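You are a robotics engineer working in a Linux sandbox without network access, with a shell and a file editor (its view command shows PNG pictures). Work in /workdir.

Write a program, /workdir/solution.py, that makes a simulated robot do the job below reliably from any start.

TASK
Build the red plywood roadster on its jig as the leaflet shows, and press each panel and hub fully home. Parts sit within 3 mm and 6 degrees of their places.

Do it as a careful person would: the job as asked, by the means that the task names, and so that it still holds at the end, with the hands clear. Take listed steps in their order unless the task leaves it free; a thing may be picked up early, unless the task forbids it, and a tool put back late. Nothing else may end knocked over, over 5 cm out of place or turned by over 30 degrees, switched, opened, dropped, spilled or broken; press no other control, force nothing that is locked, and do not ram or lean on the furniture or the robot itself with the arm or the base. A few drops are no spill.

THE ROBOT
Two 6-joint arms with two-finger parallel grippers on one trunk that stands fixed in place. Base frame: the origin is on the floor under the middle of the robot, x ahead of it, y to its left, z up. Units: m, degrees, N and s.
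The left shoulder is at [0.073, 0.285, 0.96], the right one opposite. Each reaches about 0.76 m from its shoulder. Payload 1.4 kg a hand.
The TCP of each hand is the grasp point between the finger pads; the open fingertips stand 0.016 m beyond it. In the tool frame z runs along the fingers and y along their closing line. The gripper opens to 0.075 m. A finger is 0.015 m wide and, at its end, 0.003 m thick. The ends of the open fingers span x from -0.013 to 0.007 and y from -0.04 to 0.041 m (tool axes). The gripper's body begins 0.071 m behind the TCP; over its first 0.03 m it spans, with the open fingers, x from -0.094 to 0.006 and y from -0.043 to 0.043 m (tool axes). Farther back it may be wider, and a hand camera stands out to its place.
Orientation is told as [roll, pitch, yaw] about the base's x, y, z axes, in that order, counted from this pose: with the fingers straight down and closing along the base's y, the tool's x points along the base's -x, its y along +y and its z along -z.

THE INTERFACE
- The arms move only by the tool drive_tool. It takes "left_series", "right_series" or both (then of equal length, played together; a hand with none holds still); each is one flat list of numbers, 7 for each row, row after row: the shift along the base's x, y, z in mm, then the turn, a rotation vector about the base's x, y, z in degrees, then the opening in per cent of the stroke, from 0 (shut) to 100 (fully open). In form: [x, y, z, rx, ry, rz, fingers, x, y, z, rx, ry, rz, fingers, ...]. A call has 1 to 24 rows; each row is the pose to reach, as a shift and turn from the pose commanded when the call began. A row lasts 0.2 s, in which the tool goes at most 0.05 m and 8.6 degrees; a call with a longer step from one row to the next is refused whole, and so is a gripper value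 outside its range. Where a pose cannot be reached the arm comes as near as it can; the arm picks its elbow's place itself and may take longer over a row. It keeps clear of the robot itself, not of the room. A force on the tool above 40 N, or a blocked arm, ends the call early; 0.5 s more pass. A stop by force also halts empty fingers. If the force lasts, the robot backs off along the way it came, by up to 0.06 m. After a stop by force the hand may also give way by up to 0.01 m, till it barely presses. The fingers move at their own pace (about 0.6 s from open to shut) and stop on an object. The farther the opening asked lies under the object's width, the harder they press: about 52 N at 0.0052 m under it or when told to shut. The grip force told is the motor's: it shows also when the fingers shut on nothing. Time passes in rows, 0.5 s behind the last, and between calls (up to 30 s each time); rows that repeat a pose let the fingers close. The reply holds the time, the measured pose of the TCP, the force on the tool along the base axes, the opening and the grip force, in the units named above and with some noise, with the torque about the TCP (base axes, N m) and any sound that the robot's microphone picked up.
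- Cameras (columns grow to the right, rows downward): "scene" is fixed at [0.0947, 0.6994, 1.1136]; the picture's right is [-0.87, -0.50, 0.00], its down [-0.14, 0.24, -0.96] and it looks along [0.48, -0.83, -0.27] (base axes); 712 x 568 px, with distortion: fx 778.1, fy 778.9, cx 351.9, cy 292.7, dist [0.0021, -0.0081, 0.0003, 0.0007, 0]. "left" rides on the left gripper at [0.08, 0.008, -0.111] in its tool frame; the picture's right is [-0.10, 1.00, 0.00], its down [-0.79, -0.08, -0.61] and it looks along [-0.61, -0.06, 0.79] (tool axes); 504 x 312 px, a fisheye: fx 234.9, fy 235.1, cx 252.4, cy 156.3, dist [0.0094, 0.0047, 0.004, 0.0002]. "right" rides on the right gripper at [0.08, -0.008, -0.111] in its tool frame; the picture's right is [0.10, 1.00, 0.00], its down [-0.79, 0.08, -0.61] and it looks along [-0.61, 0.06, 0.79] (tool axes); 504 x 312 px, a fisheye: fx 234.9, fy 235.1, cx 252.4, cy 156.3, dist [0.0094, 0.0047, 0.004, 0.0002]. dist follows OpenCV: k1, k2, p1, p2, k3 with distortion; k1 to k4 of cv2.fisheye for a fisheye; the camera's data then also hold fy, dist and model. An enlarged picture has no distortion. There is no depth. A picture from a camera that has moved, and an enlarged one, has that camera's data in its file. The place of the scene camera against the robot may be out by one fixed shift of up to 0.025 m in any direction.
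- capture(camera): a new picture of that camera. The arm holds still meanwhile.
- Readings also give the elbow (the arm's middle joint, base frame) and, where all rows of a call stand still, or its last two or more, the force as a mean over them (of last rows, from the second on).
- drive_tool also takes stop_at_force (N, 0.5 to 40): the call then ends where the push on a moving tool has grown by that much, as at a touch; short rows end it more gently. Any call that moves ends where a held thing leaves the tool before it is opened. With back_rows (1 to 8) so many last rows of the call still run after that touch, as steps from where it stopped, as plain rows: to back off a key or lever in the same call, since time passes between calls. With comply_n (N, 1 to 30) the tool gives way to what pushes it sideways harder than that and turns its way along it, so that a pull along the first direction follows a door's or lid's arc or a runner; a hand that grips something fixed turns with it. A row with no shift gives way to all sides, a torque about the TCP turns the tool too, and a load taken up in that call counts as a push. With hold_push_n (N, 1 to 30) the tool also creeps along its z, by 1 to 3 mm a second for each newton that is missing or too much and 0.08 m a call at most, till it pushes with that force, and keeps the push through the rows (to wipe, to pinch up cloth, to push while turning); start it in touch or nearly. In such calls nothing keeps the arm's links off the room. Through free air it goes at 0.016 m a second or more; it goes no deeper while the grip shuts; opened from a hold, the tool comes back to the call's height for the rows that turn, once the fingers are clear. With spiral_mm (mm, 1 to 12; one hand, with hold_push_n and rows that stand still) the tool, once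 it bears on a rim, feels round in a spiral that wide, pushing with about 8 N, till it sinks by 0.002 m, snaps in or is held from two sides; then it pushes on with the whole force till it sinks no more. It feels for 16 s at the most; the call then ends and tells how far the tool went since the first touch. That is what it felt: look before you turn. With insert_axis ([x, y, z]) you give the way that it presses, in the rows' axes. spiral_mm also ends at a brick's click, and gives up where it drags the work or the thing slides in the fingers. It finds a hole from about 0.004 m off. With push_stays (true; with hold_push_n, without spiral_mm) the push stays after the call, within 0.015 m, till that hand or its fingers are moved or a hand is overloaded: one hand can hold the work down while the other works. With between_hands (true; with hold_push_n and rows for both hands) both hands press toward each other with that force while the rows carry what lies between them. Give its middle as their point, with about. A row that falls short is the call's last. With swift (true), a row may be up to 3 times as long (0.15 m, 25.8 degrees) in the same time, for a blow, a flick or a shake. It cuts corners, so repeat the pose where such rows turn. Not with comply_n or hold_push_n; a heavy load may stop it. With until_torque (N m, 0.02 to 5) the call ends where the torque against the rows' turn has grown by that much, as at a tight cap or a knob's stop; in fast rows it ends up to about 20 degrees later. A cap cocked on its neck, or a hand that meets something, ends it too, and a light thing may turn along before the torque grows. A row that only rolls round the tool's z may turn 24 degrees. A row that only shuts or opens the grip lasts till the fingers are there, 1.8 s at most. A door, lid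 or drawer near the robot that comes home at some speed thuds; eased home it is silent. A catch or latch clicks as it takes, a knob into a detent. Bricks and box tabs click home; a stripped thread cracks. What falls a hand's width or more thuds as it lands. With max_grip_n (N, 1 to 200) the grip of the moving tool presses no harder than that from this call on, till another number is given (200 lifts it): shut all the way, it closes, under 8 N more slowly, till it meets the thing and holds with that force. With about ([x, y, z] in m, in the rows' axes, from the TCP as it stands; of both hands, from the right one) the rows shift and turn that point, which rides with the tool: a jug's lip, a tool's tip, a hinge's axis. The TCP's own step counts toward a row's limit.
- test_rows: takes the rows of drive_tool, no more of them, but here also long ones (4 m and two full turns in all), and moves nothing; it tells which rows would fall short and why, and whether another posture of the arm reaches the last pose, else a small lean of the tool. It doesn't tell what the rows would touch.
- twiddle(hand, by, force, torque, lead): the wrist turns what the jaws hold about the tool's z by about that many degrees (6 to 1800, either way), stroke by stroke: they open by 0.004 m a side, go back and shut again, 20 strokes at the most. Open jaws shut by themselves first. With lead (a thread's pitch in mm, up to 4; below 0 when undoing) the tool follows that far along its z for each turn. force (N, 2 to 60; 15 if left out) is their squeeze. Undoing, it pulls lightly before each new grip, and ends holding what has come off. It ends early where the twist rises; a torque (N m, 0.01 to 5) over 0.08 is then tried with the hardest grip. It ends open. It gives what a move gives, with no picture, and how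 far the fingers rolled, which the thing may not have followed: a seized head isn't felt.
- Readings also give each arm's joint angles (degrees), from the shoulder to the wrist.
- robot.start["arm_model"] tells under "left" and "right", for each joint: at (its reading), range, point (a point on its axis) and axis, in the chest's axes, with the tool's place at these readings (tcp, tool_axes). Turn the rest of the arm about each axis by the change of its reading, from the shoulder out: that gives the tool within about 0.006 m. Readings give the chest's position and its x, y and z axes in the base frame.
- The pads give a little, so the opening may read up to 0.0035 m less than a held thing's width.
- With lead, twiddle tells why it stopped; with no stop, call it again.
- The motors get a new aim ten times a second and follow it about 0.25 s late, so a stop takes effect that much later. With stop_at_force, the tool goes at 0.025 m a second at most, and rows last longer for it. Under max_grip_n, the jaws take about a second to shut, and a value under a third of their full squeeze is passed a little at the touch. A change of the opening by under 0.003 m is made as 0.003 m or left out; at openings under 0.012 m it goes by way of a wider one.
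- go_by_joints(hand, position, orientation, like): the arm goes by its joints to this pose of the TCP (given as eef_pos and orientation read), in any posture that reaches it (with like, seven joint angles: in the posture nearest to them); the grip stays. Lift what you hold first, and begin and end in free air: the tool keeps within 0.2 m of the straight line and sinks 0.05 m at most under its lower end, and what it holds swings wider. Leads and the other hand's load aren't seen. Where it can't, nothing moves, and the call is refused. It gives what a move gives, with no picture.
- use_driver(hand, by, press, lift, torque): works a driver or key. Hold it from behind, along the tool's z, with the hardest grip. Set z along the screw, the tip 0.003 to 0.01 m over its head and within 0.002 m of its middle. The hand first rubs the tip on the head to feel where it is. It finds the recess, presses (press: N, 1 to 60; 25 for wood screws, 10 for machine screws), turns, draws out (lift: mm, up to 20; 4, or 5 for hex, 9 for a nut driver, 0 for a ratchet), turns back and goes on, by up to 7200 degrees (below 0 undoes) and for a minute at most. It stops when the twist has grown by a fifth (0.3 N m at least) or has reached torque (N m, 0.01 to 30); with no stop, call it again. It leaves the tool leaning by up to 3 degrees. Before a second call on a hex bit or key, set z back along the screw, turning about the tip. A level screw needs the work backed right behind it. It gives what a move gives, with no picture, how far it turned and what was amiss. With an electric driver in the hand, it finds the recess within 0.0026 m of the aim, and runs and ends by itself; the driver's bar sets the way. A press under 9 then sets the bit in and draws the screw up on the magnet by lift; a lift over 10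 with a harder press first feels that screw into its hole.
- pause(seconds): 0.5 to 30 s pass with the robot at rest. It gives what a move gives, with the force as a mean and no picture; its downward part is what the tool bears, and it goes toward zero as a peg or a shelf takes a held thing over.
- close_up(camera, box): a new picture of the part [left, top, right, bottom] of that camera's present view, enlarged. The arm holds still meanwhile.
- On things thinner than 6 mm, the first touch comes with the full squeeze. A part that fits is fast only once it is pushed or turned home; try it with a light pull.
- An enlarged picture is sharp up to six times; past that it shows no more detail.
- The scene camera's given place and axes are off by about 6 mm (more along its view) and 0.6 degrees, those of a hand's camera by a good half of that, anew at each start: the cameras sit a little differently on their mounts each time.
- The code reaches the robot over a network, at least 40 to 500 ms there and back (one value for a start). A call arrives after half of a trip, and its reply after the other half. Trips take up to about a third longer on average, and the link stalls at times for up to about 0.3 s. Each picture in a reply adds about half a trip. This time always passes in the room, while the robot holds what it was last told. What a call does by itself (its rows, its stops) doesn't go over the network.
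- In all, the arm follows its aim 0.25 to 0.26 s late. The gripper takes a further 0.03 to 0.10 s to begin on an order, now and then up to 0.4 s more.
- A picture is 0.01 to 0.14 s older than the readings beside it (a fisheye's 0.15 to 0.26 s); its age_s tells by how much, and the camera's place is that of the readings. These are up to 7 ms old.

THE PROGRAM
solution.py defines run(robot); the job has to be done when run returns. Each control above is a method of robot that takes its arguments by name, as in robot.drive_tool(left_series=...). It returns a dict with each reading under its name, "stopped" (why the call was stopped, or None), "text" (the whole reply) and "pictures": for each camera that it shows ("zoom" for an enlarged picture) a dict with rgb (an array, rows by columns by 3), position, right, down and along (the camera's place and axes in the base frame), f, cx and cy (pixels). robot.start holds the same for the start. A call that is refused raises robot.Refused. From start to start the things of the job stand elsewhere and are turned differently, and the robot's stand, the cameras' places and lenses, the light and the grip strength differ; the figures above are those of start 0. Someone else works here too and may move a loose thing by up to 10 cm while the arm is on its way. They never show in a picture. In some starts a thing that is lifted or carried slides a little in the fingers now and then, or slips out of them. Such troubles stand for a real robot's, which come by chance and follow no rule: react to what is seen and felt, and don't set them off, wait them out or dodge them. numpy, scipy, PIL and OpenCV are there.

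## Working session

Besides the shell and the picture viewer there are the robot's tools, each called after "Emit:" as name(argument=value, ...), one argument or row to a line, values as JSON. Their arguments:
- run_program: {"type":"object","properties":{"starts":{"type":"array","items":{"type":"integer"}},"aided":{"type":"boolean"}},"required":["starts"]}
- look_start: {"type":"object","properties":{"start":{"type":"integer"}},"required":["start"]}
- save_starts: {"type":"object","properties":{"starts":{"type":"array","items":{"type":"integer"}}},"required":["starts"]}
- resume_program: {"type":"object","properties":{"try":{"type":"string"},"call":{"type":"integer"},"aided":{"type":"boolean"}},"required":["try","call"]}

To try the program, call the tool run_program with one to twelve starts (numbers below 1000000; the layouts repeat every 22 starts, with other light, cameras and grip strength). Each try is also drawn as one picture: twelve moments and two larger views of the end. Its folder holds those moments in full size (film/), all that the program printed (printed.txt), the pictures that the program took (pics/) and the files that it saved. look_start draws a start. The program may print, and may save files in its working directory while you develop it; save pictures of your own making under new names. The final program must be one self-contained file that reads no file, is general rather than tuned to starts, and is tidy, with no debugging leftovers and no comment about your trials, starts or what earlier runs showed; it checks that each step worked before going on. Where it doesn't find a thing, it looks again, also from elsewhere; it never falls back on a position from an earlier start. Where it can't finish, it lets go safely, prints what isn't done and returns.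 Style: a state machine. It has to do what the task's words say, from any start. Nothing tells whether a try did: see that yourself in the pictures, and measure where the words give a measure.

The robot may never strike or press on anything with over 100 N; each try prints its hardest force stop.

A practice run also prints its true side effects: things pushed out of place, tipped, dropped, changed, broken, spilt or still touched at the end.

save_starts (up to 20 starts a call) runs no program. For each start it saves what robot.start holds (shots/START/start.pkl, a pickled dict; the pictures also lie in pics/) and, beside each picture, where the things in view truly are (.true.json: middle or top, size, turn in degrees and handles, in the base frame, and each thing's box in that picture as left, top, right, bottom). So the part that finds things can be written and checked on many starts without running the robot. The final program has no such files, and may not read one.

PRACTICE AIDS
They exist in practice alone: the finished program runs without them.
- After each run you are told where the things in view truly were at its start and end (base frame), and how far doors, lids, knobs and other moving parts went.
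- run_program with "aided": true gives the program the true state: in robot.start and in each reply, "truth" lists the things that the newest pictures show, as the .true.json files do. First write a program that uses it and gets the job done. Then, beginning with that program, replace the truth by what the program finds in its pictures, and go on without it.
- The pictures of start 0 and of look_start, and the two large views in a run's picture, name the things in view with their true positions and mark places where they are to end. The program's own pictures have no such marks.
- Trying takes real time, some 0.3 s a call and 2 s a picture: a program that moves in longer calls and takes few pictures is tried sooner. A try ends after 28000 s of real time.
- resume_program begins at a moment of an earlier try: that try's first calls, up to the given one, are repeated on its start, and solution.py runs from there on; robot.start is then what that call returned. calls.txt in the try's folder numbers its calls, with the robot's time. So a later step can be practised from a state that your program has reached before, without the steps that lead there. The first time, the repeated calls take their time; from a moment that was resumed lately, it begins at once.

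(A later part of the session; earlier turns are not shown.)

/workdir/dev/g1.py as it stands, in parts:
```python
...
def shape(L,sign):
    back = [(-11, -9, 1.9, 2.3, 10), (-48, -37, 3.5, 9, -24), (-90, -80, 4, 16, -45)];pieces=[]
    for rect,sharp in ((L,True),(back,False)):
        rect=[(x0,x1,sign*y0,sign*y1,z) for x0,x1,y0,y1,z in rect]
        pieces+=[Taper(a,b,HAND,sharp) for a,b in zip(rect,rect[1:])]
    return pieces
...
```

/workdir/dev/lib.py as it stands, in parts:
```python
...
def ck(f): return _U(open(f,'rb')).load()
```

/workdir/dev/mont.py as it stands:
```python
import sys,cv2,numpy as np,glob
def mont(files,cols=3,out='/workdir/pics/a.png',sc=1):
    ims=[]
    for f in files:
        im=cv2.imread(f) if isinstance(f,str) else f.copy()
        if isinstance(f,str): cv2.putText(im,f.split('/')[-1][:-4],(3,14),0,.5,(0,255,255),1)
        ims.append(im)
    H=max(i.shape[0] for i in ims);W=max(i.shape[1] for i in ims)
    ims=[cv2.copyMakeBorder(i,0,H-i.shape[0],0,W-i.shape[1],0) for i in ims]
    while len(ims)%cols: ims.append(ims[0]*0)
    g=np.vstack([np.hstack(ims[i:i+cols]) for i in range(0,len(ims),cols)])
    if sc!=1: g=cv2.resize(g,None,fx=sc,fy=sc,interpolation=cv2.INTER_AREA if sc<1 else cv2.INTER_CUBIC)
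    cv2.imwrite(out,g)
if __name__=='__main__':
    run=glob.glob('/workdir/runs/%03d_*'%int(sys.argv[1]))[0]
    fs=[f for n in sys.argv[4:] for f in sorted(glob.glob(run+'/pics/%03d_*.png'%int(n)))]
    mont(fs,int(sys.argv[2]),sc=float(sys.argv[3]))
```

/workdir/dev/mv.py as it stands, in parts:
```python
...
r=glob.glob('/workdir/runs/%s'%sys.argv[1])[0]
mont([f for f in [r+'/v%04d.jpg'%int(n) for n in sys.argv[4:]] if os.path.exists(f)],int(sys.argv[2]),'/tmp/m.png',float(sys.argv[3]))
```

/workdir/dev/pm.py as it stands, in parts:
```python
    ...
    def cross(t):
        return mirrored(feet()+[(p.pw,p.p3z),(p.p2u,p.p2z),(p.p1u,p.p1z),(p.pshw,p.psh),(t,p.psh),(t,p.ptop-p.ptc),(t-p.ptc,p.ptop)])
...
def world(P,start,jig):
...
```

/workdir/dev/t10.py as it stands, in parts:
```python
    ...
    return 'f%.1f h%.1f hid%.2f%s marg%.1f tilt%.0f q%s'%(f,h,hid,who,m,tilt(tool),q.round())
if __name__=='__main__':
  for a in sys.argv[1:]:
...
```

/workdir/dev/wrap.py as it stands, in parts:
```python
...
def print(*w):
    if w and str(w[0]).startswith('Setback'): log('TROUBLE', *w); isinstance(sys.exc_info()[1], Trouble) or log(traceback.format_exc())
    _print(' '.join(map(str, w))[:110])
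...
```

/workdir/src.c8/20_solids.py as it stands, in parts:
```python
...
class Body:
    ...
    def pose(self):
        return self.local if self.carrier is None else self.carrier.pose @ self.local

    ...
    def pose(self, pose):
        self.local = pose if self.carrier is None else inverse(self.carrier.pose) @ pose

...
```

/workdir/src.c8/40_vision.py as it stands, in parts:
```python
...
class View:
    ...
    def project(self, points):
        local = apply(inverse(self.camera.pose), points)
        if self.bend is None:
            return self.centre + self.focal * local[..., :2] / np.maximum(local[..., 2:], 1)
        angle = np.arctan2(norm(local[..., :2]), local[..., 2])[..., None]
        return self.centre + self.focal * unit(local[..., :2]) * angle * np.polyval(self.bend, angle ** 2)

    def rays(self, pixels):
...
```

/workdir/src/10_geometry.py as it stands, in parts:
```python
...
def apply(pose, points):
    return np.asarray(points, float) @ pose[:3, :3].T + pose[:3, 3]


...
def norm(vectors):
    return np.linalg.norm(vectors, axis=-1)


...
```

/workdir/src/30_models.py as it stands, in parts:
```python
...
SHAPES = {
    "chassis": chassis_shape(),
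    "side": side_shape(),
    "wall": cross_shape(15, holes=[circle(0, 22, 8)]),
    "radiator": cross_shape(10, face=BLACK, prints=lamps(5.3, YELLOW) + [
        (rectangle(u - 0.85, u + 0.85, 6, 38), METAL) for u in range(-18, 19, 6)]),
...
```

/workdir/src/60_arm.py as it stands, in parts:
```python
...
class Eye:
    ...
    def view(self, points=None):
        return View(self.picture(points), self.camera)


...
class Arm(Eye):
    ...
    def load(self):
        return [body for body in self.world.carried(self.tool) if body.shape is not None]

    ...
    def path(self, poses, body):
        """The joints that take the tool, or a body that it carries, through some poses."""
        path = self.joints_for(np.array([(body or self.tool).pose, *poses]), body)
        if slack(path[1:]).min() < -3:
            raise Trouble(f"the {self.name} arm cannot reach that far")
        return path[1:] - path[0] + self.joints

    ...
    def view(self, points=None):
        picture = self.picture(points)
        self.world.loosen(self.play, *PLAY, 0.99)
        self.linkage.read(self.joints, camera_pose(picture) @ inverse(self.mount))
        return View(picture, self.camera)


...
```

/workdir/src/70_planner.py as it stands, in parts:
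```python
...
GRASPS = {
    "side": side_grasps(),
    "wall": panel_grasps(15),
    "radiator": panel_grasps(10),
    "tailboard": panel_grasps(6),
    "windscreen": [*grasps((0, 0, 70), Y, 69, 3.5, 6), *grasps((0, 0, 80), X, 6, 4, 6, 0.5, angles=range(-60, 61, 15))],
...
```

```bash
cd /workdir; cat src/60_arm.py
```

```text
# --------------------------------------------------------------------------------------------------------------- arm

STROKE, ROW_SHIFT, ROW_TURN, ROWS = 75.0, 48.0, 8.3, 24
STIFFNESS = np.radians([80, 80, 80, 10, 10, 10]) * 1000
PULSE_GAIN = np.array([0.9, 1.0, 1.0, 0.7, 0.7, 0.7])
PULSE_NOISE = np.array([0.08, 0.14, 0.14, 0.11, 0.11, 0.11])
PLAY, PINCH = (1.2, 0.25), np.array([1.0, 0.0, 11.0])
SMOOTH = np.array([True, False, False, True, True, True])


class Trouble(Exception):
    """A step did not work out."""


def burden(joints):
    """A factor on each joint's friction: the shoulder's grows as the arm leans out."""
    return 1 + np.eye(6)[1] * (0.63 * np.sin(np.radians(np.maximum(joints, -20))) - 0.45)


def camera_pose(picture):
    down = unit(np.asarray(picture["down"], float))
    return frame(unit(np.cross(down, picture["along"])), down, np.asarray(picture["position"]) * 1000)


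class Eye:
    """A camera."""

    def __init__(self, rig, name, camera):
        self.rig, self.name, self.camera = rig, name, camera
        self.lens = View(rig.robot.start["pictures"][name], camera)

    def picture(self, points):
        """A new picture: the whole of it, or enlarged round some points."""
        if points is None:
            return self.rig.call("capture", camera=self.name)["pictures"][self.name]
        pixels, shape = np.clip(self.lens.project(points), 0, self.lens.size), np.array([1, 0.8 if self.name == "scene" else 1])
        half = shape * np.clip((np.ptp(pixels, axis=0) / shape).max() / 2 + 10, self.lens.size[0] / 12, self.lens.size[0] / 3.8)
        middle = np.clip((pixels.min(0) + pixels.max(0)) / 2, half, self.lens.size - half)
        box = np.round(np.r_[middle - half, middle + half]).astype(int).tolist()
        return self.rig.call("close_up", camera=self.name, box=box)["pictures"]["zoom"]

    def view(self, points=None):
        return View(self.picture(points), self.camera)


class Hand:
    """The solid parts of a gripper and its camera, riding on a frame."""

    def __init__(self, tool, side):
        self.tool = tool
        self.fingers = [Body(name, SHAPES[name], carrier=tool) for name in ("finger", "thumb")]
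        self.bodies = self.fingers + [Body("palm", SHAPES["palm"], carrier=tool),
                                      Body("mount", SHAPES["mount"], shift(0, 8 * side, 0), tool)]

    def spread(self, opening):
        for finger, sign in zip(self.fingers, (1, -1)):
            finger.local = shift(0, sign * opening / 2, 0)

    def at(self, pose, opening):
        self.tool.pose = pose
        self.spread(opening)
        return self.bodies


class Arm(Eye):
    """One arm, steered joint by joint. A joint stays behind its aim by a lag, and starts only beyond a threshold."""

    def __init__(self, rig, name):
        self.world, self.name, self.side, start = rig.world, name, SIDES[name], rig.robot.start
        self.joints = self.aim = np.delete(start[name + "_joint angles"], 2)
        self.stand = self.world.add(Body("stand", None))
        self.world.shake(self.stand, shift(SHOULDER * (1, self.side, 1)), (5, 3, 2), 0.5)
        self.linkage = self.world.add(Linkage(self.side, self.stand, self.joints, self.read_pose(start)),
                                      (1.0, 1.0, 1.0), (1.6, 1.6, 1.6))
        self.play = self.world.add(Body("play", None, carrier=self.linkage), *PLAY)
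        seat = shift(1, 0, -0.3) @ turn((0.35 * self.side, 0.78, 0))
        self.tool = self.world.add(Body("tool", None, seat, self.play), 0.6, 0.2)
        self.mount = inverse(self.linkage.reading) @ camera_pose(start["pictures"][name])
        super().__init__(rig, name, self.world.add(Body("camera", None, inverse(seat) @ self.mount, self.tool), 3, 0.4))
        self.jaws = self.world.add(Body("jaws", None, carrier=self.tool))
        self.hand, self.ghost = Hand(self.jaws, self.side), Hand(Body("ghost", None), self.side)
        self.limbs = [Body(name, SHAPES[name]) for name in ("forearm", "wrist")]
        for body in self.hand.bodies + self.limbs:
            self.world.add(body)
        self.lags = np.array([[0.4, 1.5, 0.8, 1.3, 1.0, 0.85], [0.4, 2.2, 1.25, 1.3, 1.0, 0.85]])
        self.thresholds = self.lags + 0.1
        self.opening, self.in_step, self.way_out, self.handicap = STROKE, False, [], 0
        self.read(start)

    def read_pose(self, reply):
        pose = shift(np.asarray(reply[self.name + "_eef_pos"]) * 1000)
        pose[:3, :3] = Rotation.from_euler("xyz", reply[self.name + "_orientation"], degrees=True).as_matrix()
        return pose @ DOWN

    def read(self, reply):
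        joints = np.delete(reply[self.name + "_joint angles"], 2)
        travel = norm(joints - self.joints)
        if travel > 0.15:
            self.world.loosen(self.play, *PLAY, 0.95 * np.exp(-travel / 30))
        self.joints = joints
        self.linkage.read(joints, self.read_pose(reply))
        self.force = np.asarray(reply.get(self.name + "_mean force", reply[self.name + "_force"]), float)
        self.width = reply[self.name + "_grip_width"] * 1000
        self.hand.spread(self.width)
        for limb, pose in zip(self.limbs, links(self.side, joints + self.linkage.offsets)[2:]):
            limb.local = pose

    @property
    def load(self):
        return [body for body in self.world.carried(self.tool) if body.shape is not None]

    @property
    def empty(self):
        return self.width < 2

    @property
    def solids(self):
        return self.hand.bodies + self.limbs + self.load

    def joints_for(self, pose, body=None):
        """The joints that bring the tool, or a body that it carries, to a pose."""
        end = inverse(self.stand.pose) @ pose @ inverse((body or self.tool).pose) @ self.linkage.pose
        return backward(self.side, end) - self.linkage.offsets

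    def tool_at(self, joints):
        return self.stand.pose @ self.linkage.at(joints) @ self.play.local @ self.tool.local

    def phantom(self, joints, opening, load):
        """The solid parts of the arm and a load, as they would be at some joints."""
        bones = links(self.side, joints + self.linkage.offsets)[2:]
        return (self.ghost.at(self.tool_at(joints), opening)
                + [Body(limb.name, limb.shape, pose) for limb, pose in zip(self.limbs, bones)]
                + [Body(body.name, body.shape, body.local, self.ghost.tool) for body in load])

    def leaning(self, joints, senses):
        """The aim that keeps joints moving each in its sense, or at rest where the sense is 0."""
        return joints + burden(joints) * (self.lags[0] * (senses + 1) + self.lags[1] * (senses - 1)) / 2

    def rows(self, aims):
        """The series for some aims, with turns that run on past half a circle."""
        origin, rows = forward(self.side, self.aim), [np.zeros(7)]
        for aim in aims:
            step = difference(forward(self.side, aim), origin)
            step[3:] = min(step[3:], step[3:] - 360 * unit(step[3:]), key=lambda way: norm(way - rows[-1][3:6]))
            rows.append(np.r_[step, 100 * self.opening / STROKE])
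        return {self.name + "_series": np.ravel(rows[1:]).tolist()}

    def send(self, aims):
        """Plays aims, one a row, with more rows between those that lie far apart."""
        if not self.in_step:
            self.synchronise()
        dense = []
        for start, end in zip([self.aim] + list(aims), aims):
            step = difference(forward(self.side, end), forward(self.side, start))
            count = int(1.1 * max(norm(step[:3]) / ROW_SHIFT, norm(step[3:]) / ROW_TURN)) + 1
            dense += list(np.linspace(start, end, count + 1)[1:])
        for first in range(0, len(dense), ROWS):
            batch = dense[first:first + ROWS]
            reply = self.rig.call("drive_tool", **self.rows(batch))
            self.aim = batch[-1]
            if reply["stopped"] or "out of reach" in reply["text"]:
                for arm in self.rig.arms:
                    arm.aim, arm.in_step = arm.joints, False
                raise Trouble(f"the {self.name} arm stopped: {reply['stopped'] or reply['text'].splitlines()[0]}")
        for arm in self.rig.arms:
            if arm.load and arm.empty:
                raise Trouble(f"the {arm.load[0].name} has slipped out of the fingers")

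    def can_aim(self, aims):
        """Whether the robot would accept some aims, which it does not where they lie in its own body."""
        if not self.in_step:
            self.synchronise()
        rows = self.rows(aims[::-1 - len(aims) // ROWS][::-1])
        return "every row is in reach" in self.rig.call("test_rows", **rows)["text"]

    def synchronise(self):
        """Makes the aim known again, at the start and after a call that was cut short."""
        pose = forward(self.side, self.joints)
        angles = Rotation.from_matrix((pose @ DOWN)[:3, :3]).as_euler("xyz", degrees=True)
        self.aim = self.joints
        self.rig.call("go_by_joints", hand=self.name, position=(pose[:3, 3] / 1000).tolist(),
                      orientation=angles.tolist(), like=np.insert(self.joints, 2, 0).tolist())
        self.in_step = True

    def grip(self, opening):
        self.opening = float(np.clip(opening, 0, STROKE))
        self.send([self.aim] * 4)

    def glide(self, path):
        """Follows a path of joints, one a row, leading each joint by its lag."""
        path = np.vstack([self.joints, path])
        moving = np.ptp(path, axis=0) > 0.25
        path = np.where(moving, path, self.joints)
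        senses = np.clip(np.diff(path, axis=0) / 0.02, -1, 1)
        aims = [self.leaning(path[0], 0.8 * senses[0])] + list(self.leaning(path[1:], senses))
        self.send(aims + [aims[-1]] * 3 + [self.leaning(path[-1], 0)] * 2)
        learnt = np.flatnonzero((np.abs(senses[-1]) == 1) & (np.ptp(path, axis=0) > 1))
        rows = (senses[-1, learnt] < 0).astype(int)
        missing = ((path[-1] - self.joints) * senses[-1])[learnt]
        self.lags[rows, learnt] = np.clip(self.lags[rows, learnt] + 0.3 * np.clip(missing, -0.6, 0.6), 0, 3.2)

    def path(self, poses, body):
        """The joints that take the tool, or a body that it carries, through some poses."""
        path = self.joints_for(np.array([(body or self.tool).pose, *poses]), body)
        if slack(path[1:]).min() < -3:
            raise Trouble(f"the {self.name} arm cannot reach that far")
        return path[1:] - path[0] + self.joints

    def move(self, goal, body=None, speed=60):
        """Takes the tool, or a body that it carries, along a straight line to a pose."""
        self.glide(self.path(line((body or self.tool).pose, goal, speed), body))

    def withdraw(self, offset, speed=60):
        """Shifts the tool by an offset, or by as much of it as is within reach."""
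        poses = line(self.tool.pose, shift(offset) @ self.tool.pose, speed)
        poses = list(itertools.takewhile(lambda pose: slack(self.joints_for(pose)) > -2, poses))
        if poses:
            self.glide(self.path(poses, None))

    def leave(self):
        """Goes back into free air by the way that was noted on coming."""
        while self.way_out:
            offset = self.way_out.pop(0)
            self.withdraw(offset, 25 + norm(offset))

    def bearing(self, poses, force, body=None, tolerance=None):
        """The aims that follow poses while the fingertips push with a force. Given a tolerance, the shoulder and the
        elbow, which move in jerks, stay at rest, and the other joints keep to the poses as well as they can."""
        steps, rates = self.path(poses, body) - self.joints, self.linkage.effect(apply(self.tool.pose, PINCH))
        onward = np.linalg.solve(rates, np.r_[unit(force), 0, 0, 0])
        if tolerance is not None:
            effects = whitening(tolerance) @ self.linkage.effect((body or self.tool).pose[:3, 3])
            instead = np.linalg.pinv(effects * SMOOTH) @ effects
            steps, onward = steps @ instead.T, instead @ onward
        senses = np.clip((np.diff(np.vstack([steps[:1], steps]), axis=0) + 0.2 * onward) / 0.01, -1, 1)
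        return list(self.leaning(self.joints + steps, senses) + np.degrees(force @ rates[:3]) / STIFFNESS)

    def relax(self):
        """Takes the load off the joints where they stand."""
        for _ in range(2):
            self.send(np.linspace(self.aim, self.leaning(self.joints, 0), 3)[[1, 2, 2]])

    def nudge(self, steps):
        """Moves some joints a little, by a short pulse beyond their thresholds."""
        start, senses, columns = self.joints, np.sign(steps), np.arange(6)
        rows, rest = (senses < 0).astype(int), self.leaning(start + steps, 0)
        thresholds = self.thresholds[rows, columns]
        pulse = np.where(senses, start + senses * burden(start) * thresholds + steps / PULSE_GAIN, rest)
        self.send([pulse, pulse, rest, rest])
        missing = (start + steps - self.joints) * senses
        missing += 0.08 * (np.abs(self.joints - start) < 0.05) * np.abs(senses)
        self.thresholds[rows, columns] = np.clip(thresholds + 0.5 * missing, 0, self.lags.max(0) + 1)

    def servo(self, goal, tolerance, body=None, tries=8):
        """Nudges as few joints as will do till a pose is met within a tolerance, which is given as a covariance.
        Tells how many nudges it made."""
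        body, scale = body or self.tool, whitening(tolerance)
        for attempt in range(tries + 1):
            error = scale @ difference(goal, body.pose)
            if norm(error) < 1 or attempt == tries:
                return attempt
            effects, options = scale @ self.linkage.effect(body.pose[:3, 3]), []
            for chosen in map(np.array, itertools.product((False, True), repeat=6)):
                if chosen.any():
                    matrix, steps = effects[:, chosen], np.zeros(6)
                    steps[chosen] = np.linalg.solve(matrix.T @ matrix + 0.02 * np.eye(chosen.sum()), matrix.T @ error)
                    noise = np.sum((matrix * (PULSE_NOISE + 0.1 * np.abs(steps))[chosen]) ** 2)
                    options.append((norm(error - effects @ steps) ** 2 + 0.25 * np.log1p(2 * noise), steps))
            steps = min(options, key=lambda option: option[0])[1]
            if np.abs(steps).max() > 1.5:
                self.glide(np.linspace(self.joints, self.joints + steps, 2 + int(np.abs(steps).max() / 2))[1:])
            else:
                self.nudge(steps)

    def view(self, points=None):
        picture = self.picture(points)
        self.world.loosen(self.play, *PLAY, 0.99)
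        self.linkage.read(self.joints, camera_pose(picture) @ inverse(self.mount))
        return View(picture, self.camera)


class Rig:
    """The robot with its two arms."""

    def __init__(self, robot, world):
        self.robot, self.world, self.snapped = robot, world, False
        self.arms = [Arm(self, name) for name in SIDES]
        camera = Body("camera", None, camera_pose(robot.start["pictures"]["scene"]))
        self.overseer = Eye(self, "scene", world.add(camera, 14, 0.6))

    def other(self, arm):
        return self.arms[arm is self.arms[0]]

    def call(self, control, **arguments):
        try:
            reply = getattr(self.robot, control)(**arguments)
        except self.robot.Refused as refusal:
            raise Trouble(f"{control} was refused: {refusal}") from None
        self.snapped |= "snap" in reply["text"]
        if "time" in reply:
            for arm in self.arms:
                arm.read(reply)
        return reply
```

```bash
cd /workdir/dev; cat > h1.py <<'E'
from lib import *
fs=sorted(glob.glob('/workdir/runs/039_start*/drop*.pkl'))
job,views,part,last,truth=ck(fs[0])
print(truth[0]); print(len(truth))
for f in fs:
    job,views,part,last,truth=ck(f)
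    th={(t['name'],tuple(t['centre'])):t for t in truth}
    key={'side':'body side','wall':'cross wall','wheel':'road wheel'}.get(part.name,part.name)
    c=[t for t in th.values() if t['name'].endswith(key)]
    known=[b.middle for b in job.world.bodies if b.name==part.name and b is not part]
    c=[t for t in c if all(norm(np.array(t['centre'])*1000-k)>9 for k in known)]
    print(f[-21:-4],part.name,'last',apply(last,part.shape.middle).round(),' | '.join('%s t%s'%((np.array(t['centre'])*1000).round(),t.get('tilt')) for t in c))
E
python3 h1.py | cut -c1-200
```

```text
{'name': 'black road wheel', 'centre': [0.416, -0.23, 0.775], 'size': [0.056, 0.056, 0.006], 'yaw': -89.0, 'tilt': 90, 'foot_top_z': [0.746, 0.803]}
48
9_start0/drop0295 wall last [561.  -2. 923.] [376. 339. 969.] t45 | [377. 339. 969.] t45
9_start0/drop0338 rear deck last [ 540. -263.  757.] [ 547. -288.  743.] t0
9_start0/drop0381 side last [575. 186. 767.] [580. 188. 767.] t0
9_start0/drop0424 wheel last [ 462. -200.  877.] [ 372. -207.  769.] t158 | [ 635. -128.  743.] t0
9_start0/drop0460 hub last [ 370. -185.  760.] [ 373. -186.  760.] t90
9_start0/drop0492 tailboard last [397. 153. 776.] [420. 140. 776.] t4
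9_start0/drop0530 windscreen last [507. 125. 840.] [531. 163. 755.] t90
9_start0/drop0564 hub last [441.  34. 933.] [ 372. -186.  760.] t90 | [418. -26. 769.] t180
9_start0/drop0602 engine cover last [453. -43. 857.] [ 551. -215.  755.] t166
9_start0/drop0641 radiator last [433.  -7. 945.] [379.  86. 754.] t109
9_start0/drop0678 wheel last [ 471. -186.  856.] [ 375. -206.  769.] t159 | [ 635. -128.  743.] t0 | [ 499. -208.  751.] t18
9_start0/drop0714 wall last [462. -47. 862.] [501.  28. 770.] t16 | [ 232. 1211.    3.] t90
9_start0/drop0750 hub last [ 418. -229.  842.] [ 372. -186.  760.] t90 | [418. -28. 769.] t180 | [ 424. -271.  759.] t0
_start13/drop0119 hub last [518.  76. 861.] [378. 341. 986.] t70
_start13/drop0162 wheel last [439. -76. 775.] [434. -76. 775.] t90
_start13/drop0203 side last [528. 121. 928.] [641. 380. 767.] t0 | [374. 415. 969.] t40
_start13/drop0244 engine cover last [531.  33. 850.] [555.  -2. 743.] t0
_start13/drop0286 radiator last [410.  96. 855.] [270. 107.   3.] t90
_start13/drop0360 hub last [547. -11. 859.] [444.  59. 753.] t90 | [396. -98. 760.] t90
_start13/drop0396 wheel last [581.  15. 828.] [437. -80. 775.] t90 | [616.  31. 743.] t180 | [479. -77. 775.] t90 | [ 485. -167.  775.] t90
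_start13/drop0437 windscreen last [515. 200. 863.] [585. 324. 752.] t71
_start13/drop0479 wall last [562.  91. 864.] [559. 167. 775.] t30 | [446. 280. 775.] t0
_start13/drop0515 hub last [421. -37. 816.] [444.  59. 753.] t90 | [408. -62. 769.] t90
_start13/drop0561 rear deck last [616. -23. 826.] [600. -87. 757.] t0
_start13/drop0604 tailboard last [505. 233. 941.] [417. 279. 787.] t0
_start13/drop0647 side last [421. 104. 899.] [374. 354. 979.] t27 | [-133.  547.    3.] t90
_start17/drop0092 wheel last [468. -83. 890.] [ 467. -140.  743.] t0
_start17/drop0128 hub last [398.  -1. 834.] [392.   5. 743.] t0
_start17/drop0164 wall last [495. 214. 992.] [442. 336. 752.] t69
_start17/drop0199 rear deck last [537.  37. 879.] [573. -54. 743.] t0
_start17/drop0235 side last [493. 154. 858.] [513. 202. 760.] t0
_start17/drop0271 wheel last [ 483. -197.  919.] [ 467. -140.  743.] t0 | [ 500. -255.  743.] t0
_start17/drop0307 hub last [359. -48. 857.] [392.   5. 743.] t0 | [374. -53. 743.] t0
_start17/drop0346 tailboard last [450. 281. 960.] [348. 366. 778.] t48
_start17/drop0382 windscreen last [451. 211. 863.] [447. 326. 761.] t84
_start17/drop0440 hub last [378. 118. 831.] [392.   5. 743.] t0 | [374. -53. 743.] t0
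_start17/drop0479 engine cover last [411.  36. 879.] [476. -27. 743.] t0
_start17/drop0517 radiator last [379.  98. 902.] [355. 192. 743.] t90
_start17/drop0554 wheel last [424. -31. 855.] 
_start17/drop0588 wall last [391. 251. 835.] 
_start17/drop0626 hub last [ 378. -206.  836.] 
9_start3/drop0069 hub last [ 335. -129.  846.] [ 356. -192.  743.] t0
9_start3/drop0108 wheel last [ 427. -259.  890.] [ 413. -284.  780.] t54
9_start3/drop0151 side last [514.  25. 891.] [539.  89. 743.] t90
9_start3/drop0186 engine cover last [ 385. -100.  862.] [ 449. -171.  743.] t0
9_start3/drop0224 radiator last [367. -13. 922.] [382.  65. 787.] t0
9_start3/drop0264 hub last [419.  19. 998.] [ 356. -192.  743.] t0
9_start3/drop0300 wheel last [ 499. -208.  826.] [ 416. -283.  759.] t0 | [ 484. -216.  747.] t172
9_start3/drop0339 windscreen last [455. -29. 873.] [492.  71. 748.] t89
9_start3/drop0376 wall last [ 503. -109.  863.] [448.  -4. 743.] t90
9_start3/drop0411 hub last [ 377. -249.  832.] [ 356. -192.  743.] t0 | [ 372. -290.  759.] t0
9_start3/drop0447 rear deck last [ 577. -196.  841.] [ 616. -344.  743.] t0
9_start3/drop0483 tailboard last [ 552. -113.  856.] [513. -31. 770.] t16
9_start3/drop0520 side last [ 459. -135.  842.] [536.  88. 743.] t90 | [510. -73. 794.] t95
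9_start3/drop0563 hub last [443. -57. 944.] [ 356. -192.  743.] t0 | [ 372. -290.  759.] t0 | [446. -54. 942.] t86 | [ 396. -326.  759.] t180
9_start3/drop0602 wheel last [ 417. -319.  897.] [ 416. -283.  759.] t0 | [ 408. -356.  782.] t63 | [ 485. -216.  747.] t172
9_start5/drop0068 hub last [ 363. -112.  840.] [ 373. -153.  743.] t0
9_start5/drop0108 wheel last [ 574. -122.  951.] [ 593. -186.  743.] t0
9_start5/drop0149 side last [578.  70. 870.] [561. 108. 778.] t0 | [608. 115. 767.] t0
9_start5/drop0193 engine cover last [ 442. -102.  858.] [ 520. -195.  754.] t160
9_start5/drop0235 radiator last [405.  91. 913.] [396. 125. 787.] t0
9_start5/drop0292 hub last [ 582. -186.  878.] [ 373. -153.  743.] t0
9_start5/drop0329 wheel last [ 587. -175.  854.] [ 499. -143.  773.] t155 | [ 604. -187.  743.] t0
9_start5/drop0372 windscreen last [490.  81. 843.] [492. 151. 750.] t101
9_start5/drop0414 wall last [544. -77. 860.] [411. 203. 775.] t0 | [484.  60. 753.] t113
9_start5/drop0450 hub last [463. -83. 867.] [ 373. -153.  743.] t0 | [ 464. -112.  769.] t180
9_start5/drop0490 rear deck last [ 604. -172.  848.] [ 619. -318.  743.] t0
9_start5/drop0531 tailboard last [527.   1. 840.] [272. 332.  43.] t90
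9_start5/drop0570 side last [573. -75. 874.] [560. 108. 778.] t0 | [575. -44. 743.] t90
9_start5/drop0608 hub last [ 374. -277.  811.] [ 373. -153.  743.] t0 | [ 464. -112.  769.] t180 | [ 407. -309.  759.] t0 | [740. -72. 753.] t90
9_start5/drop0643 wheel last [452. -44. 871.] [ 500. -145.  773.] t158 | [ 604. -187.  743.] t0 | [ 469. -151.  774.] t16
```

```bash
cd /workdir; cat src/70_planner.py
```

```text
# ----------------------------------------------------------------------------------------------------------- planner

FINGERTIP, SPIN_COST = 16.0, 2.0
SIGHT = np.array([(x, y, FINGERTIP) for x in (-12, 3, 18) for y in (-14, 0, 14)], float)
TIP_CORNERS = np.array([(5.5, 0, FINGERTIP), (7, 0, FINGERTIP - 1.5), (-4, 0, FINGERTIP), (-7, 0, FINGERTIP - 1.5)])


class Place:
    """Where a part belongs on the car. It goes in along way, and at each gate, so many mm from home, has to find a
    slot by moving along an axis. It may be let go at loose mm. The last push leans toward the middle of the jig."""

    def __init__(self, name, kind, position, way, gates, loose, flips=(), spins=1):
        self.name, self.kind, self.way, self.gates, self.entry, self.loose = name, kind, way, gates, gates[0][0], loose
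        self.level = way @ Z == 0
        self.push = unit(way - 0.15 * Z if self.level else way - 0.12 * np.sign(position[1]) * Y)
        self.poses = [shift(*position) @ turn(180 * flip) @ turn(360 * k / spins * Y)
                      for flip in (0 * Z, *flips) for k in range(spins)]


def leaflet():
    """The places in the order of the leaflet's steps; within a step, the tail's come first."""
    corners = [(f"{end} {hand}", x, side) for end, x in zip(("rear", "front"), AXLES[::-1])
               for hand, side in SIDES.items()]
    crossing = [(36, Y), (14, X), (5, X)]
    return ([Place(f"{hand} side", "side", (0, side * TRACK, 0), -Z, [(20, Y), (11, X)], 2)
             for hand, side in SIDES.items()]
            + [Place("rear wall", "wall", (REAR_WALL_X, 0, 0), -Z, crossing, 2, [Z]),
               Place("front wall", "wall", (FRONT_WALL_X, 0, 0), -Z, crossing, 2, [Z]),
               Place("tailboard", "tailboard", (TAILBOARD_X, 0, 0), -Z, crossing, 2),
               Place("radiator", "radiator", (RADIATOR_X, 0, 0), -Z, crossing, 2),
               Place("rear deck", "rear deck", (76, 0, 47), -Z, [(8, X)], 1),
               Place("engine cover", "engine cover", (-69.5, 0, 47), -Z, [(8, X)], 1),
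               Place("windscreen", "windscreen", (WINDSCREEN_X, 0, 0), -Z, [(40, Y), (18, X), (5, X)], 2)]
            + [Place(f"{name} wheel", "wheel", (x, side * 47.2, AXLE_HEIGHT), -side * Y, [(15.3, X)], 2, [Z], 36)
               for name, x, side in corners]
            + [Place(f"{name} hub", "hub", (x, side * 54, AXLE_HEIGHT), -side * Y, [(8.5, X)], 0, [Z], 2)
               for name, x, side in corners])


class Grasp:
    """A pose of the tool in a part's frame, with the part's width there and the opening to come at it with.
    Where the part turns as the fingers shut, the tool comes at it in another pose. Not all are fit to put it in."""

    def __init__(self, pose, width, play, cost, approach=None, fit=True):
        self.fit = fit
        self.pose, self.width, self.opening, self.cost = pose, width, min(width + 2 * play, STROKE), cost
        self.approach = pose if approach is None else approach


def grasps(spot, axis, width, depth, play, cost=0.0, about=-Z, angles=range(-70, 71, 5)):
    """The grasps that close along an axis on a spot, with the fingertips by a depth beyond it."""
    for angle, sign in itertools.product(angles, (1, -1)):
        along = apply(turn(angle * axis), about)
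        pose = frame(np.cross(sign * axis, along), sign * axis, spot) @ shift(-1, 0, depth - FINGERTIP)
        yield Grasp(pose, width, play, cost)


def rim_grasps(radius, depth, slants, fit=True):
    for angle, slant in itertools.product(range(0, 360, 30), slants):
        out = apply(turn(angle * Y), Z)
        for grasp in grasps(radius * out, Y, 6, depth, 6, about=-out, angles=[slant]):
            yield Grasp(grasp.pose, 6, 6, abs(slant) / 60, fit=fit)


def panel_grasps(tab):
    return [*grasps((0, 0, 48.5), Y, 2 * tab, 3, 6), *grasps((0, 0, 43), X, 6, 5, 6, 1.0, angles=range(-60, 61, 15))]


def side_grasps():
    found = [grasp for x, z in ((-85, 26), (-54, 26), (-25, 26), (0, 24), (61, 26), (88, 26))
             for grasp in grasps((x, 0, z), Y, 6, 6, 6, abs(x) / 40, angles=range(-60, 61, 10))]
    for first, second in itertools.pairwise(STATIONS):
        middle = (first + second) / 2
        found += grasps((middle, 0, 30), X, second - first - 6.4, 5, 1.6, 1.5 + abs(middle) / 40)
    return found


def cover_grasps(middle, end):
    square = [grasp for about in (-Z, Z) for grasp in grasps((middle, 0, 0), Y, 56, 4, 6, 1.5, about)]
    askew = [Grasp(grasp.pose, 56, 10, 3.5 + abs(skew) / 8, turn(skew * Z) @ grasp.pose)
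             for grasp in square[:len(square) // 2] for skew in (-32, -24, -16, -8, 8, 16, 24, 32)]
    return [*square, *askew, *grasps((end, 0, 0), Z, 6, 5, 6, 2.0, -np.sign(end) * X, range(-60, 61, 20))]


def tip_grasps(spot, axis, width, play, toward, most=70):
    """The grasps that close along an axis, with the foremost corners of the fingertips as far toward as a spot."""
    for lean, sign in itertools.product(range(-most, most + 1, 10), (1, -1)):
        pose = frame(np.cross(sign * axis, apply(turn(lean * axis), toward)), sign * axis, spot)
        yield Grasp(pose @ shift(-TIP_CORNERS[np.argmax(apply(pose, TIP_CORNERS) @ toward)]), width, play, 0)


def pocket_grasps(hub):
    """The grasps across the level diameter of a hub in its rack, as it stands or after it has been spun there."""
    up = hub.pose[2, :3]
    upright = turn(heading(up[[2, 0]]) * Y)
    for way, tilt in itertools.product((Y, -Y), (5, 10, 15, 20)):
        pose = turn(tilt * np.cross(way, Z)) @ frame(way, np.cross(way, Z))
        corners = apply(pose, TIP_CORNERS)
        pose = upright @ shift((1.3 - (corners @ way).max()) * way - (3.3 + corners[:, 2].min()) * Z) @ pose
        yield Grasp(pose, 26, 4, (tilt / 20) ** 2)
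        for spin in (*range(-50, -5, 5), *range(10, 55, 5)):
            yield Grasp(turn(spin * Y) @ pose, 26, 4, (tilt / 20) ** 2 + SPIN_COST, pose)


def flat_grasps(normal, spans, skews=(0,)):
    """The grasps on the edges of a part that lies on either face. Each span is a spot, an axis and a width."""
    for (spot, axis, width), sign, skew in itertools.product(spans, (1, -1), skews):
        swing = twist(np.r_[0, 0, 0, skew * normal], np.array(spot))
        for grasp in tip_grasps(spot + 1.6 * sign * normal, axis, width, 0, sign * normal):
            yield Grasp(grasp.pose, width, 5 + abs(skew) / 3, abs(skew) / 5, swing @ grasp.pose, False)


def edge_grasps(slab):
    """Grasps across the thickness all round a part, to pass it on by."""
    hull = wound(cv2.convexHull(slab.rings[0].astype(np.float32))[:, 0], 1)
    for start, run in zip(hull, np.roll(hull, -1, axis=0) - hull):
        inward, count = unit(run[::-1] * (-1, 1)), int(norm(run) / 25 + 0.55)
        for spot in start + 6 * inward + (np.arange(count)[:, None] + 0.5) / max(count, 1) * run:
            if slab.colour_at(spot + np.array(circle(0, 0, 3.5, 6))).all():
                spot, about = apply(slab.pose, (*spot, 0)), slab.pose[:3, :2] @ inward
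                for grasp in grasps(spot, slab.pose[:3, 2], 6, 4, 6, about=about, angles=(-30, 0, 30)):
                    yield Grasp(grasp.pose, 6, 6, 0.5 + norm(spot - (0, 0, 20)) / 50, fit=False)


def shoves(holder, way, near):
    """The poses of the shut fingers beside a rack or stand, from which to push it along a way, best near a point."""
    outline, way = np.array(rectangle(-1, 1, -1, 1)) * holder.shape.extent[:2], way @ holder.pose[:3, :3]
    for start, run in zip(outline, np.roll(outline, -1, axis=0) - outline):
        inward = unit(np.r_[-run[1], run[0], 0])
        spots = np.linspace(start, start + run, int(norm(run) / 10))[1:-1] if inward @ way > 0.6 else ()
        for spot, lean in itertools.product(spots, (0, 12, 24)):
            spot, over = np.r_[spot, 6] - (9 + lean / 5) * inward, turn(lean * np.cross(Z, way))
            for grasp in tip_grasps(spot, apply(over, way), 0, 0, apply(over, -Z), 50):
                yield Grasp(grasp.pose, 0, 0, norm(apply(holder.pose, spot) - near) / 25 + lean / 20)


def diameters(width):
    return [((0, 0, 0), apply(turn(angle * Y), X), width) for angle in range(0, 180, 15)]


def hub_grasps():
    """The grasps across a hub's diameters. Those that show the camera only its rim cost more."""
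    for (_, axis, width), way in itertools.product(diameters(26), (Y, -Y)):
        for grasp in tip_grasps(1.3 * way, axis, width, 4, way, 80):
            grasp.cost = max(0, 2 - 6 * abs(unit(apply(grasp.pose, (80, 0, -111)))[1]))
            yield grasp


GRASPS = {
    "side": side_grasps(),
    "wall": panel_grasps(15),
    "radiator": panel_grasps(10),
    "tailboard": panel_grasps(6),
    "windscreen": [*grasps((0, 0, 70), Y, 69, 3.5, 6), *grasps((0, 0, 80), X, 6, 4, 6, 0.5, angles=range(-60, 61, 15))],
    "engine cover": cover_grasps(-6, -38),
    "rear deck": cover_grasps(-1, 33) + list(grasps((12, 0, 0), Y, 56, 3.5, 6)),
    "wheel": list(rim_grasps(21, 5, range(-55, 56, 5))),
    "hub": list(hub_grasps()),
}
PRESSING = {"engine cover": list(grasps((-22, 0, 0), Y, 54.5, 3.5, 6))}
PASSING = {kind: list(edge_grasps(SHAPES[kind].slabs[0])) for kind in GRASPS}
PASSING.update(wheel=GRASPS["wheel"][::9], hub=list(rim_grasps(9.5, 3.5, range(-40, 41, 10), False)))
SKEWS = (-30, -15, 0, 15, 30)
STRAY_GRASPS = {
    "side": list(flat_grasps(Y, [((x, 0, 18), Z, 36) for x in (-88, -52, 58, 85)] + [((15, 0, 14), Z, 28)], SKEWS)),
    **{kind: list(flat_grasps(X, [((0, 0, 23.5), Z, 57), ((0, 0, 48.5), Y, 2 * tab)], SKEWS))
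       for kind, tab in (("wall", 15), ("radiator", 10), ("tailboard", 6))},
    "windscreen": list(flat_grasps(X, [((0, 0, 23.5), Z, 57), ((0, 0, 80), Z, 8), ((0, 0, 68), Y, 69)], SKEWS)),
    **{kind: list(flat_grasps(Z, [((0, 0, 0), Y, 56)], SKEWS)) for kind in ("engine cover", "rear deck")},
    "wheel": list(flat_grasps(Y, diameters(56))),
}


def square_to(axes, offset):
    """What is left of an offset across some axes."""
    return offset - axes * (axes @ offset)[..., None]


def posture_cost(joints, tools):
    """How awkward postures are: few degrees or mm from a limit, with the wrist folded or the fingers far from upright."""
    margin = np.fmin(slack(joints), 0.02 * (joints[..., 2] - STRAIGHT) ** 2)
    tilt = np.degrees(np.arccos(np.clip(-tools[..., 2, 2], -1, 1)))
    cost = 22 / np.maximum(margin - 2, 0.5) + ((joints[..., 4] - 90) / 45) ** 2 + (tilt / 50) ** 2
    return np.where(margin > 2.5, cost, np.inf)


class Hold:
    """An arm's grasp on a part at a pose."""

    def __init__(self, arm, grasp, pose, cost):
        self.arm, self.grasp, self.pose, self.cost = arm, grasp, pose, cost


class Site:
    """Where a part is to be held: at any of some poses, with room for the hand at some offsets from there.
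    The fingers come open to take it, or else hold it and are to let go with some play. They may have to push there.
    It has a cost if the camera's view is barred at the first two offsets."""

    def __init__(self, poses, offsets, obstacles, play=None, push=None, blindness=4):
        self.poses, self.offsets, self.obstacles, self.play = np.array(poses), offsets, obstacles, play
        self.push, self.blindness, self.crowdings = push, blindness, {}

    def tool(self, grasp):
        return grasp.approach if self.play is None else grasp.pose

    def stations(self, tools):
        """The tool at each offset. Open fingers come square to their closing line."""
        for offset in self.offsets:
            station = tools.copy()
            station[..., :3, 3] += square_to(tools[..., :3, 1], offset) if self.play is None else offset
            yield station

    def costs(self, arm, choices):
        tools = self.poses @ np.array([self.tool(grasp) for grasp in choices])[:, None]
        costs = np.max([posture_cost(arm.joints_for(station), tools) for station in self.stations(tools)], 0)
        costs += arm.handicap
        return costs if self.push is None else costs + norm(np.cross(tools[..., :3, 2], self.push)) ** 2

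    def crowding(self, arm, grasp, tool):
        """The cost of having little room for the fingers and the hand, and things in front of the camera."""
        fingers, hand, hidden = 6.0, 18.0, []
        for station in self.stations(tool):
            bodies = arm.ghost.at(station, grasp.opening if self.play is None else grasp.width + 2 * self.play)
            fingers, hand = clearance(bodies[:2], self.obstacles, fingers), clearance(bodies[2:], self.obstacles, hand)
            if min(fingers, hand / 3) < 0.3:
                return np.inf
            eye = apply(station, arm.mount[:3, 3])
            rays = apply(station, SIGHT) - eye
            hidden.append(np.mean(cast(self.obstacles, eye, unit(rays))[0] < 0.7 * norm(rays)))
        return 4 / (fingers + 0.7) + 18 / (hand + 2) - 0.9 + self.blindness * max(hidden[:2])

    def known_crowding(self, arm, grasp, pose):
        tool = pose @ self.tool(grasp)
        key = arm.name, np.round(tool + 0.0123, 1).tobytes()
        if key not in self.crowdings:
            self.crowdings[key] = self.crowding(arm, grasp, tool)
        return self.crowdings[key]

    def holds(self, arm, choices, count, source=None):
        """The best holds here; given a source with one pose, only with grasps that also serve there."""
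        costs = self.costs(arm, choices) + [[grasp.cost] for grasp in choices]
        costs = costs + source.costs(arm, choices) if source else costs
        found, tried, taken = [], len(self.crowdings), set()
        for index in np.argsort(costs, axis=None)[:np.isfinite(costs).sum()]:
            row, column = divmod(index, len(self.poses))
            enough = len(found) >= count and costs[row, column] > found[count - 1].cost - 0.6
            if enough or len(self.crowdings) > tried + 300:
                break
            grasp, pose = choices[row], self.poses[column]
            if row in taken:
                continue
            cost = costs[row, column] + (source.known_crowding(arm, grasp, source.poses[0]) if source else 0)
            cost += self.known_crowding(arm, grasp, pose) if np.isfinite(cost) else 0
            if np.isfinite(cost):
                taken.add(row)
                found = sorted(found + [Hold(arm, grasp, pose, cost)], key=lambda hold: hold.cost)
        return found[:count]


def meeting_poses():
    turns = Rotation.random(3000, random_state=0).as_matrix()
    spots = np.array(list(itertools.product((390, 440, 490), (-60, 0, 60), (910, 950))), float)
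    poses = np.tile(np.eye(4), (len(turns), 1, 1))
    poses[:, :3, :3], poses[:, :3, 3] = turns, spots[np.arange(len(poses)) % len(spots)]
    return poses


MEETING_POSES, HANDOVER_COST, BACK_OFF = meeting_poses(), 3.0, 50.0


def parting(part, pair):
    """The least gap to the other arm and the part, as either arm comes to a meeting from its rest or goes back."""
    gap = 20.0
    for hold, other in (pair, pair[::-1]):
        still = other.arm.phantom(other.arm.joints_for(part.pose @ other.grasp.pose), other.grasp.opening, [])
        start = hold.arm.joints_for(part.pose @ hold.grasp.pose @ shift(0, 0, -BACK_OFF))
        for share in np.linspace(0, 0.8, 8) ** 2:
            moving = hold.arm.phantom(start + share * (REST - start), hold.grasp.opening, [])
            gap = clearance(moving, still + [part], gap)
    return max(gap, 0)


def meeting(part, given, taken, obstacles):
    """The best hold in the air for one arm to take a part from the other, if the two grasps leave each other room."""
    pair, gap, best = (given, taken), 20.0, None
    for backs in ((0, 0), (0, 20), (20, 0), (0, BACK_OFF), (BACK_OFF, 0)):
        gap = clearance(*[hold.arm.ghost.at(hold.grasp.pose @ shift(0, 0, -back), hold.grasp.opening)
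                          for hold, back in zip(pair, backs)], gap)
    if gap < 4:
        return None
    poses = MEETING_POSES @ shift(-(given.grasp.pose[:3, 3] + taken.grasp.pose[:3, 3]) / 2)
    costs = sum(Site(poses, [0 * Z], []).costs(hold.arm, [hold.grasp])[0] - hold.arm.handicap for hold in pair)
    costs += HANDOVER_COST + 40 / gap + 0.3 * RANDOM.random(len(poses))
    for index in np.argsort(costs)[:min(12, np.isfinite(costs).sum())]:
        if best and best.cost < costs[index] + 1:
            break
        bones, bodies, free = [], [Body(part.name, part.shape, poses[index])], True
        for hold in pair:
            tool = poses[index] @ hold.grasp.pose
            free &= slack(hold.arm.joints_for(tool @ shift(0, 0, -BACK_OFF))) > 5
            joints = links(hold.arm.side, hold.arm.joints_for(tool))[2:5, :3, 3]
            bones.append(np.vstack([np.linspace(a, b, 8) for a, b in itertools.pairwise(joints)]))
            bodies += hold.arm.ghost.at(tool, hold.grasp.opening)
        if free and norm(bones[0][:, None] - bones[1]).min() > 130 and clearance(bodies, obstacles, 30) >= 30:
            cost = costs[index] + 100 / (parting(bodies[0], pair) + 5) - 4
            best = best if best and best.cost < cost else Hold(taken.arm, taken.grasp, poses[index], cost)
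    return best


def route_cost(route):
    return sum(hold.cost for hold in route) if route and all(route) else np.inf


def handovers(part, routes, holds, obstacles, limit=40):
    """Routes that go on from some others to holds of the other arm, over a meeting in the air."""

    def promise(option):
        route, hold = option
        first, second = (apply(end.grasp.pose, (-30, 0, -60)) for end in (route[-1], hold))
        return route_cost(route) + hold.cost + (min(norm(first - second) - 170, 30) / 30) ** 2

    longer = []
    for arm in holds:
        options = itertools.product([route for route in routes if route[-1].arm is not arm], holds[arm])
        longer += [[*route, meeting(part, route[-1], hold, obstacles), hold]
                   for route, hold in sorted(options, key=promise)[:limit]]
    return sorted(filter(all, longer), key=route_cost)


def best_route(rig, part, source, target, held=None):
    """The holds by which a part gets from its source, or from a present hold, to its target."""
    choices, passing, routes = GRASPS[part.name], PASSING[part.name], []
    racked = part.name == "hub" and part.carrier.name == "wheel rack"
    direct = [held.grasp] if held else list(pocket_grasps(part)) if racked else choices
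    for arm in [held.arm] * held.grasp.fit if held else rig.arms:
        for end in target.holds(arm, direct, 1, source):
            routes.append([held or Hold(arm, end.grasp, part.pose, 0), end])
    if min(map(route_cost, routes), default=np.inf) > 12:
        takings = choices * (not racked) + passing + STRAY_GRASPS.get(part.name, []) * (part.carrier.name == "table")
        ends = {arm: target.holds(arm, choices, 60) for arm in rig.arms}
        begun = [[held]] if held else [[hold] for arm in rig.arms for hold in source.holds(arm, takings, 8)]
        for count in (1, 2, 3):
            routes += handovers(part, begun, ends, target.obstacles)[:1]
            if count == 3 or min(map(route_cost, routes), default=np.inf) < 10 + 10 * count:
                break
            middles = {arm: [Hold(arm, grasp, None, grasp.cost) for grasp in passing] for arm in rig.arms}
            begun = handovers(part, begun, middles, target.obstacles, 60)
    best = min(routes, key=route_cost, default=None)
    return best and best[:1] + [hold for hold in best[1:] if hold.pose is not None]
```

```bash
cd /workdir/dev; cat > drops.py <<'E'
from lib import *
KEY={'side':'body side','wall':'cross wall','wheel':'road wheel'}
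def cases():
    f='/tmp/dropcases.pkl'
    if os.path.exists(f): return pickle.load(open(f,'rb'))
    out=[];prev={}
    for fn in sorted(glob.glob('/workdir/runs/039_start*/drop*.pkl')):
        job,views,part,last,truth=ck(fn); run=fn.split('/')[-2]
        th=list({(t['name'],tuple(np.round(t['centre'],2))):t for t in truth}.values())
        stray=[]
        for t in th:
            kind=[k for k in GRASPS if t['name'].endswith(KEY.get(k,k))]
            if not kind: continue
            c=np.array(t['centre'])*1000
            if all(norm(c-b.middle)>7 for b in job.world.bodies if b.name==kind[0] and b is not part): stray.append((kind[0],c,t))
        old=prev.get(run,[]); prev[run]=stray
        c=[s for s in stray if s[0]==part.name]
        c.sort(key=lambda s:-min([norm(s[1]-o[1]) for o in old if o[0]==part.name]+[999]))
        if not c or min([norm(c[0][1]-o[1]) for o in old if o[0]==part.name]+[999])<14 or not 700<c[0][1][2]<830: continue
        out.append((fn,part.name,c[0][1],c[0][2],[(s[0],s[1]) for s in stray if s is not c[0]]))
    pickle.dump(out,open(f,'wb')); return out
def mask(view,others,target):
    """pixels near other strays"""
    px=np.stack(np.meshgrid(*(np.arange(0.,l) for l in view.size)),-1).reshape(-1,2); r=view.rays(px); o=view.camera.pose[:3,3]
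    m=np.zeros(len(px),bool)
    for k,c in others: m|=norm(np.cross(r,c-o))<SHAPES[k].radius*(0.9 if k!='side' else 1)
    return m.reshape(view.size[::-1])
if __name__=='__main__':
    cs=cases(); print(len(cs)); ims=[]
    for i,(fn,kind,c,t,others) in enumerate(cs):
        job,views,part,last,truth=ck(fn)
        row=[]
        best=sorted(views[:2],key=lambda v:norm(v.camera.pose[:3,3]-c))[0]
        for v in (best,views[2]):
            p=v.project(c); s=max(norm(v.project(c+max(part.shape.radius*1.3,35)*a)-p) for a in (X,Y,Z))
            M=np.array([[s/50,0,p[0]-s],[0,s/50,p[1]-s]]); im=cv2.warpAffine(np.clip(v.rgb[:,:,::-1],0,255).astype('u1'),M,(100,100),flags=cv2.WARP_INVERSE_MAP|cv2.INTER_CUBIC)
            row.append(im)
        im=np.hstack(row); cv2.putText(im,'%d %s'%(i,kind[:6]),(2,10),0,.4,(255,255,255)); ims.append(np.pad(im,((2,2),(3,3),(0,0))))
    ims+=[ims[0]*0]*(-len(ims)%7)
    cv2.imwrite('/tmp/m.png',np.vstack([np.hstack(ims[i:i+7]) for i in range(0,len(ims),7)]))
E
python3 drops.py
```

```text
57
```

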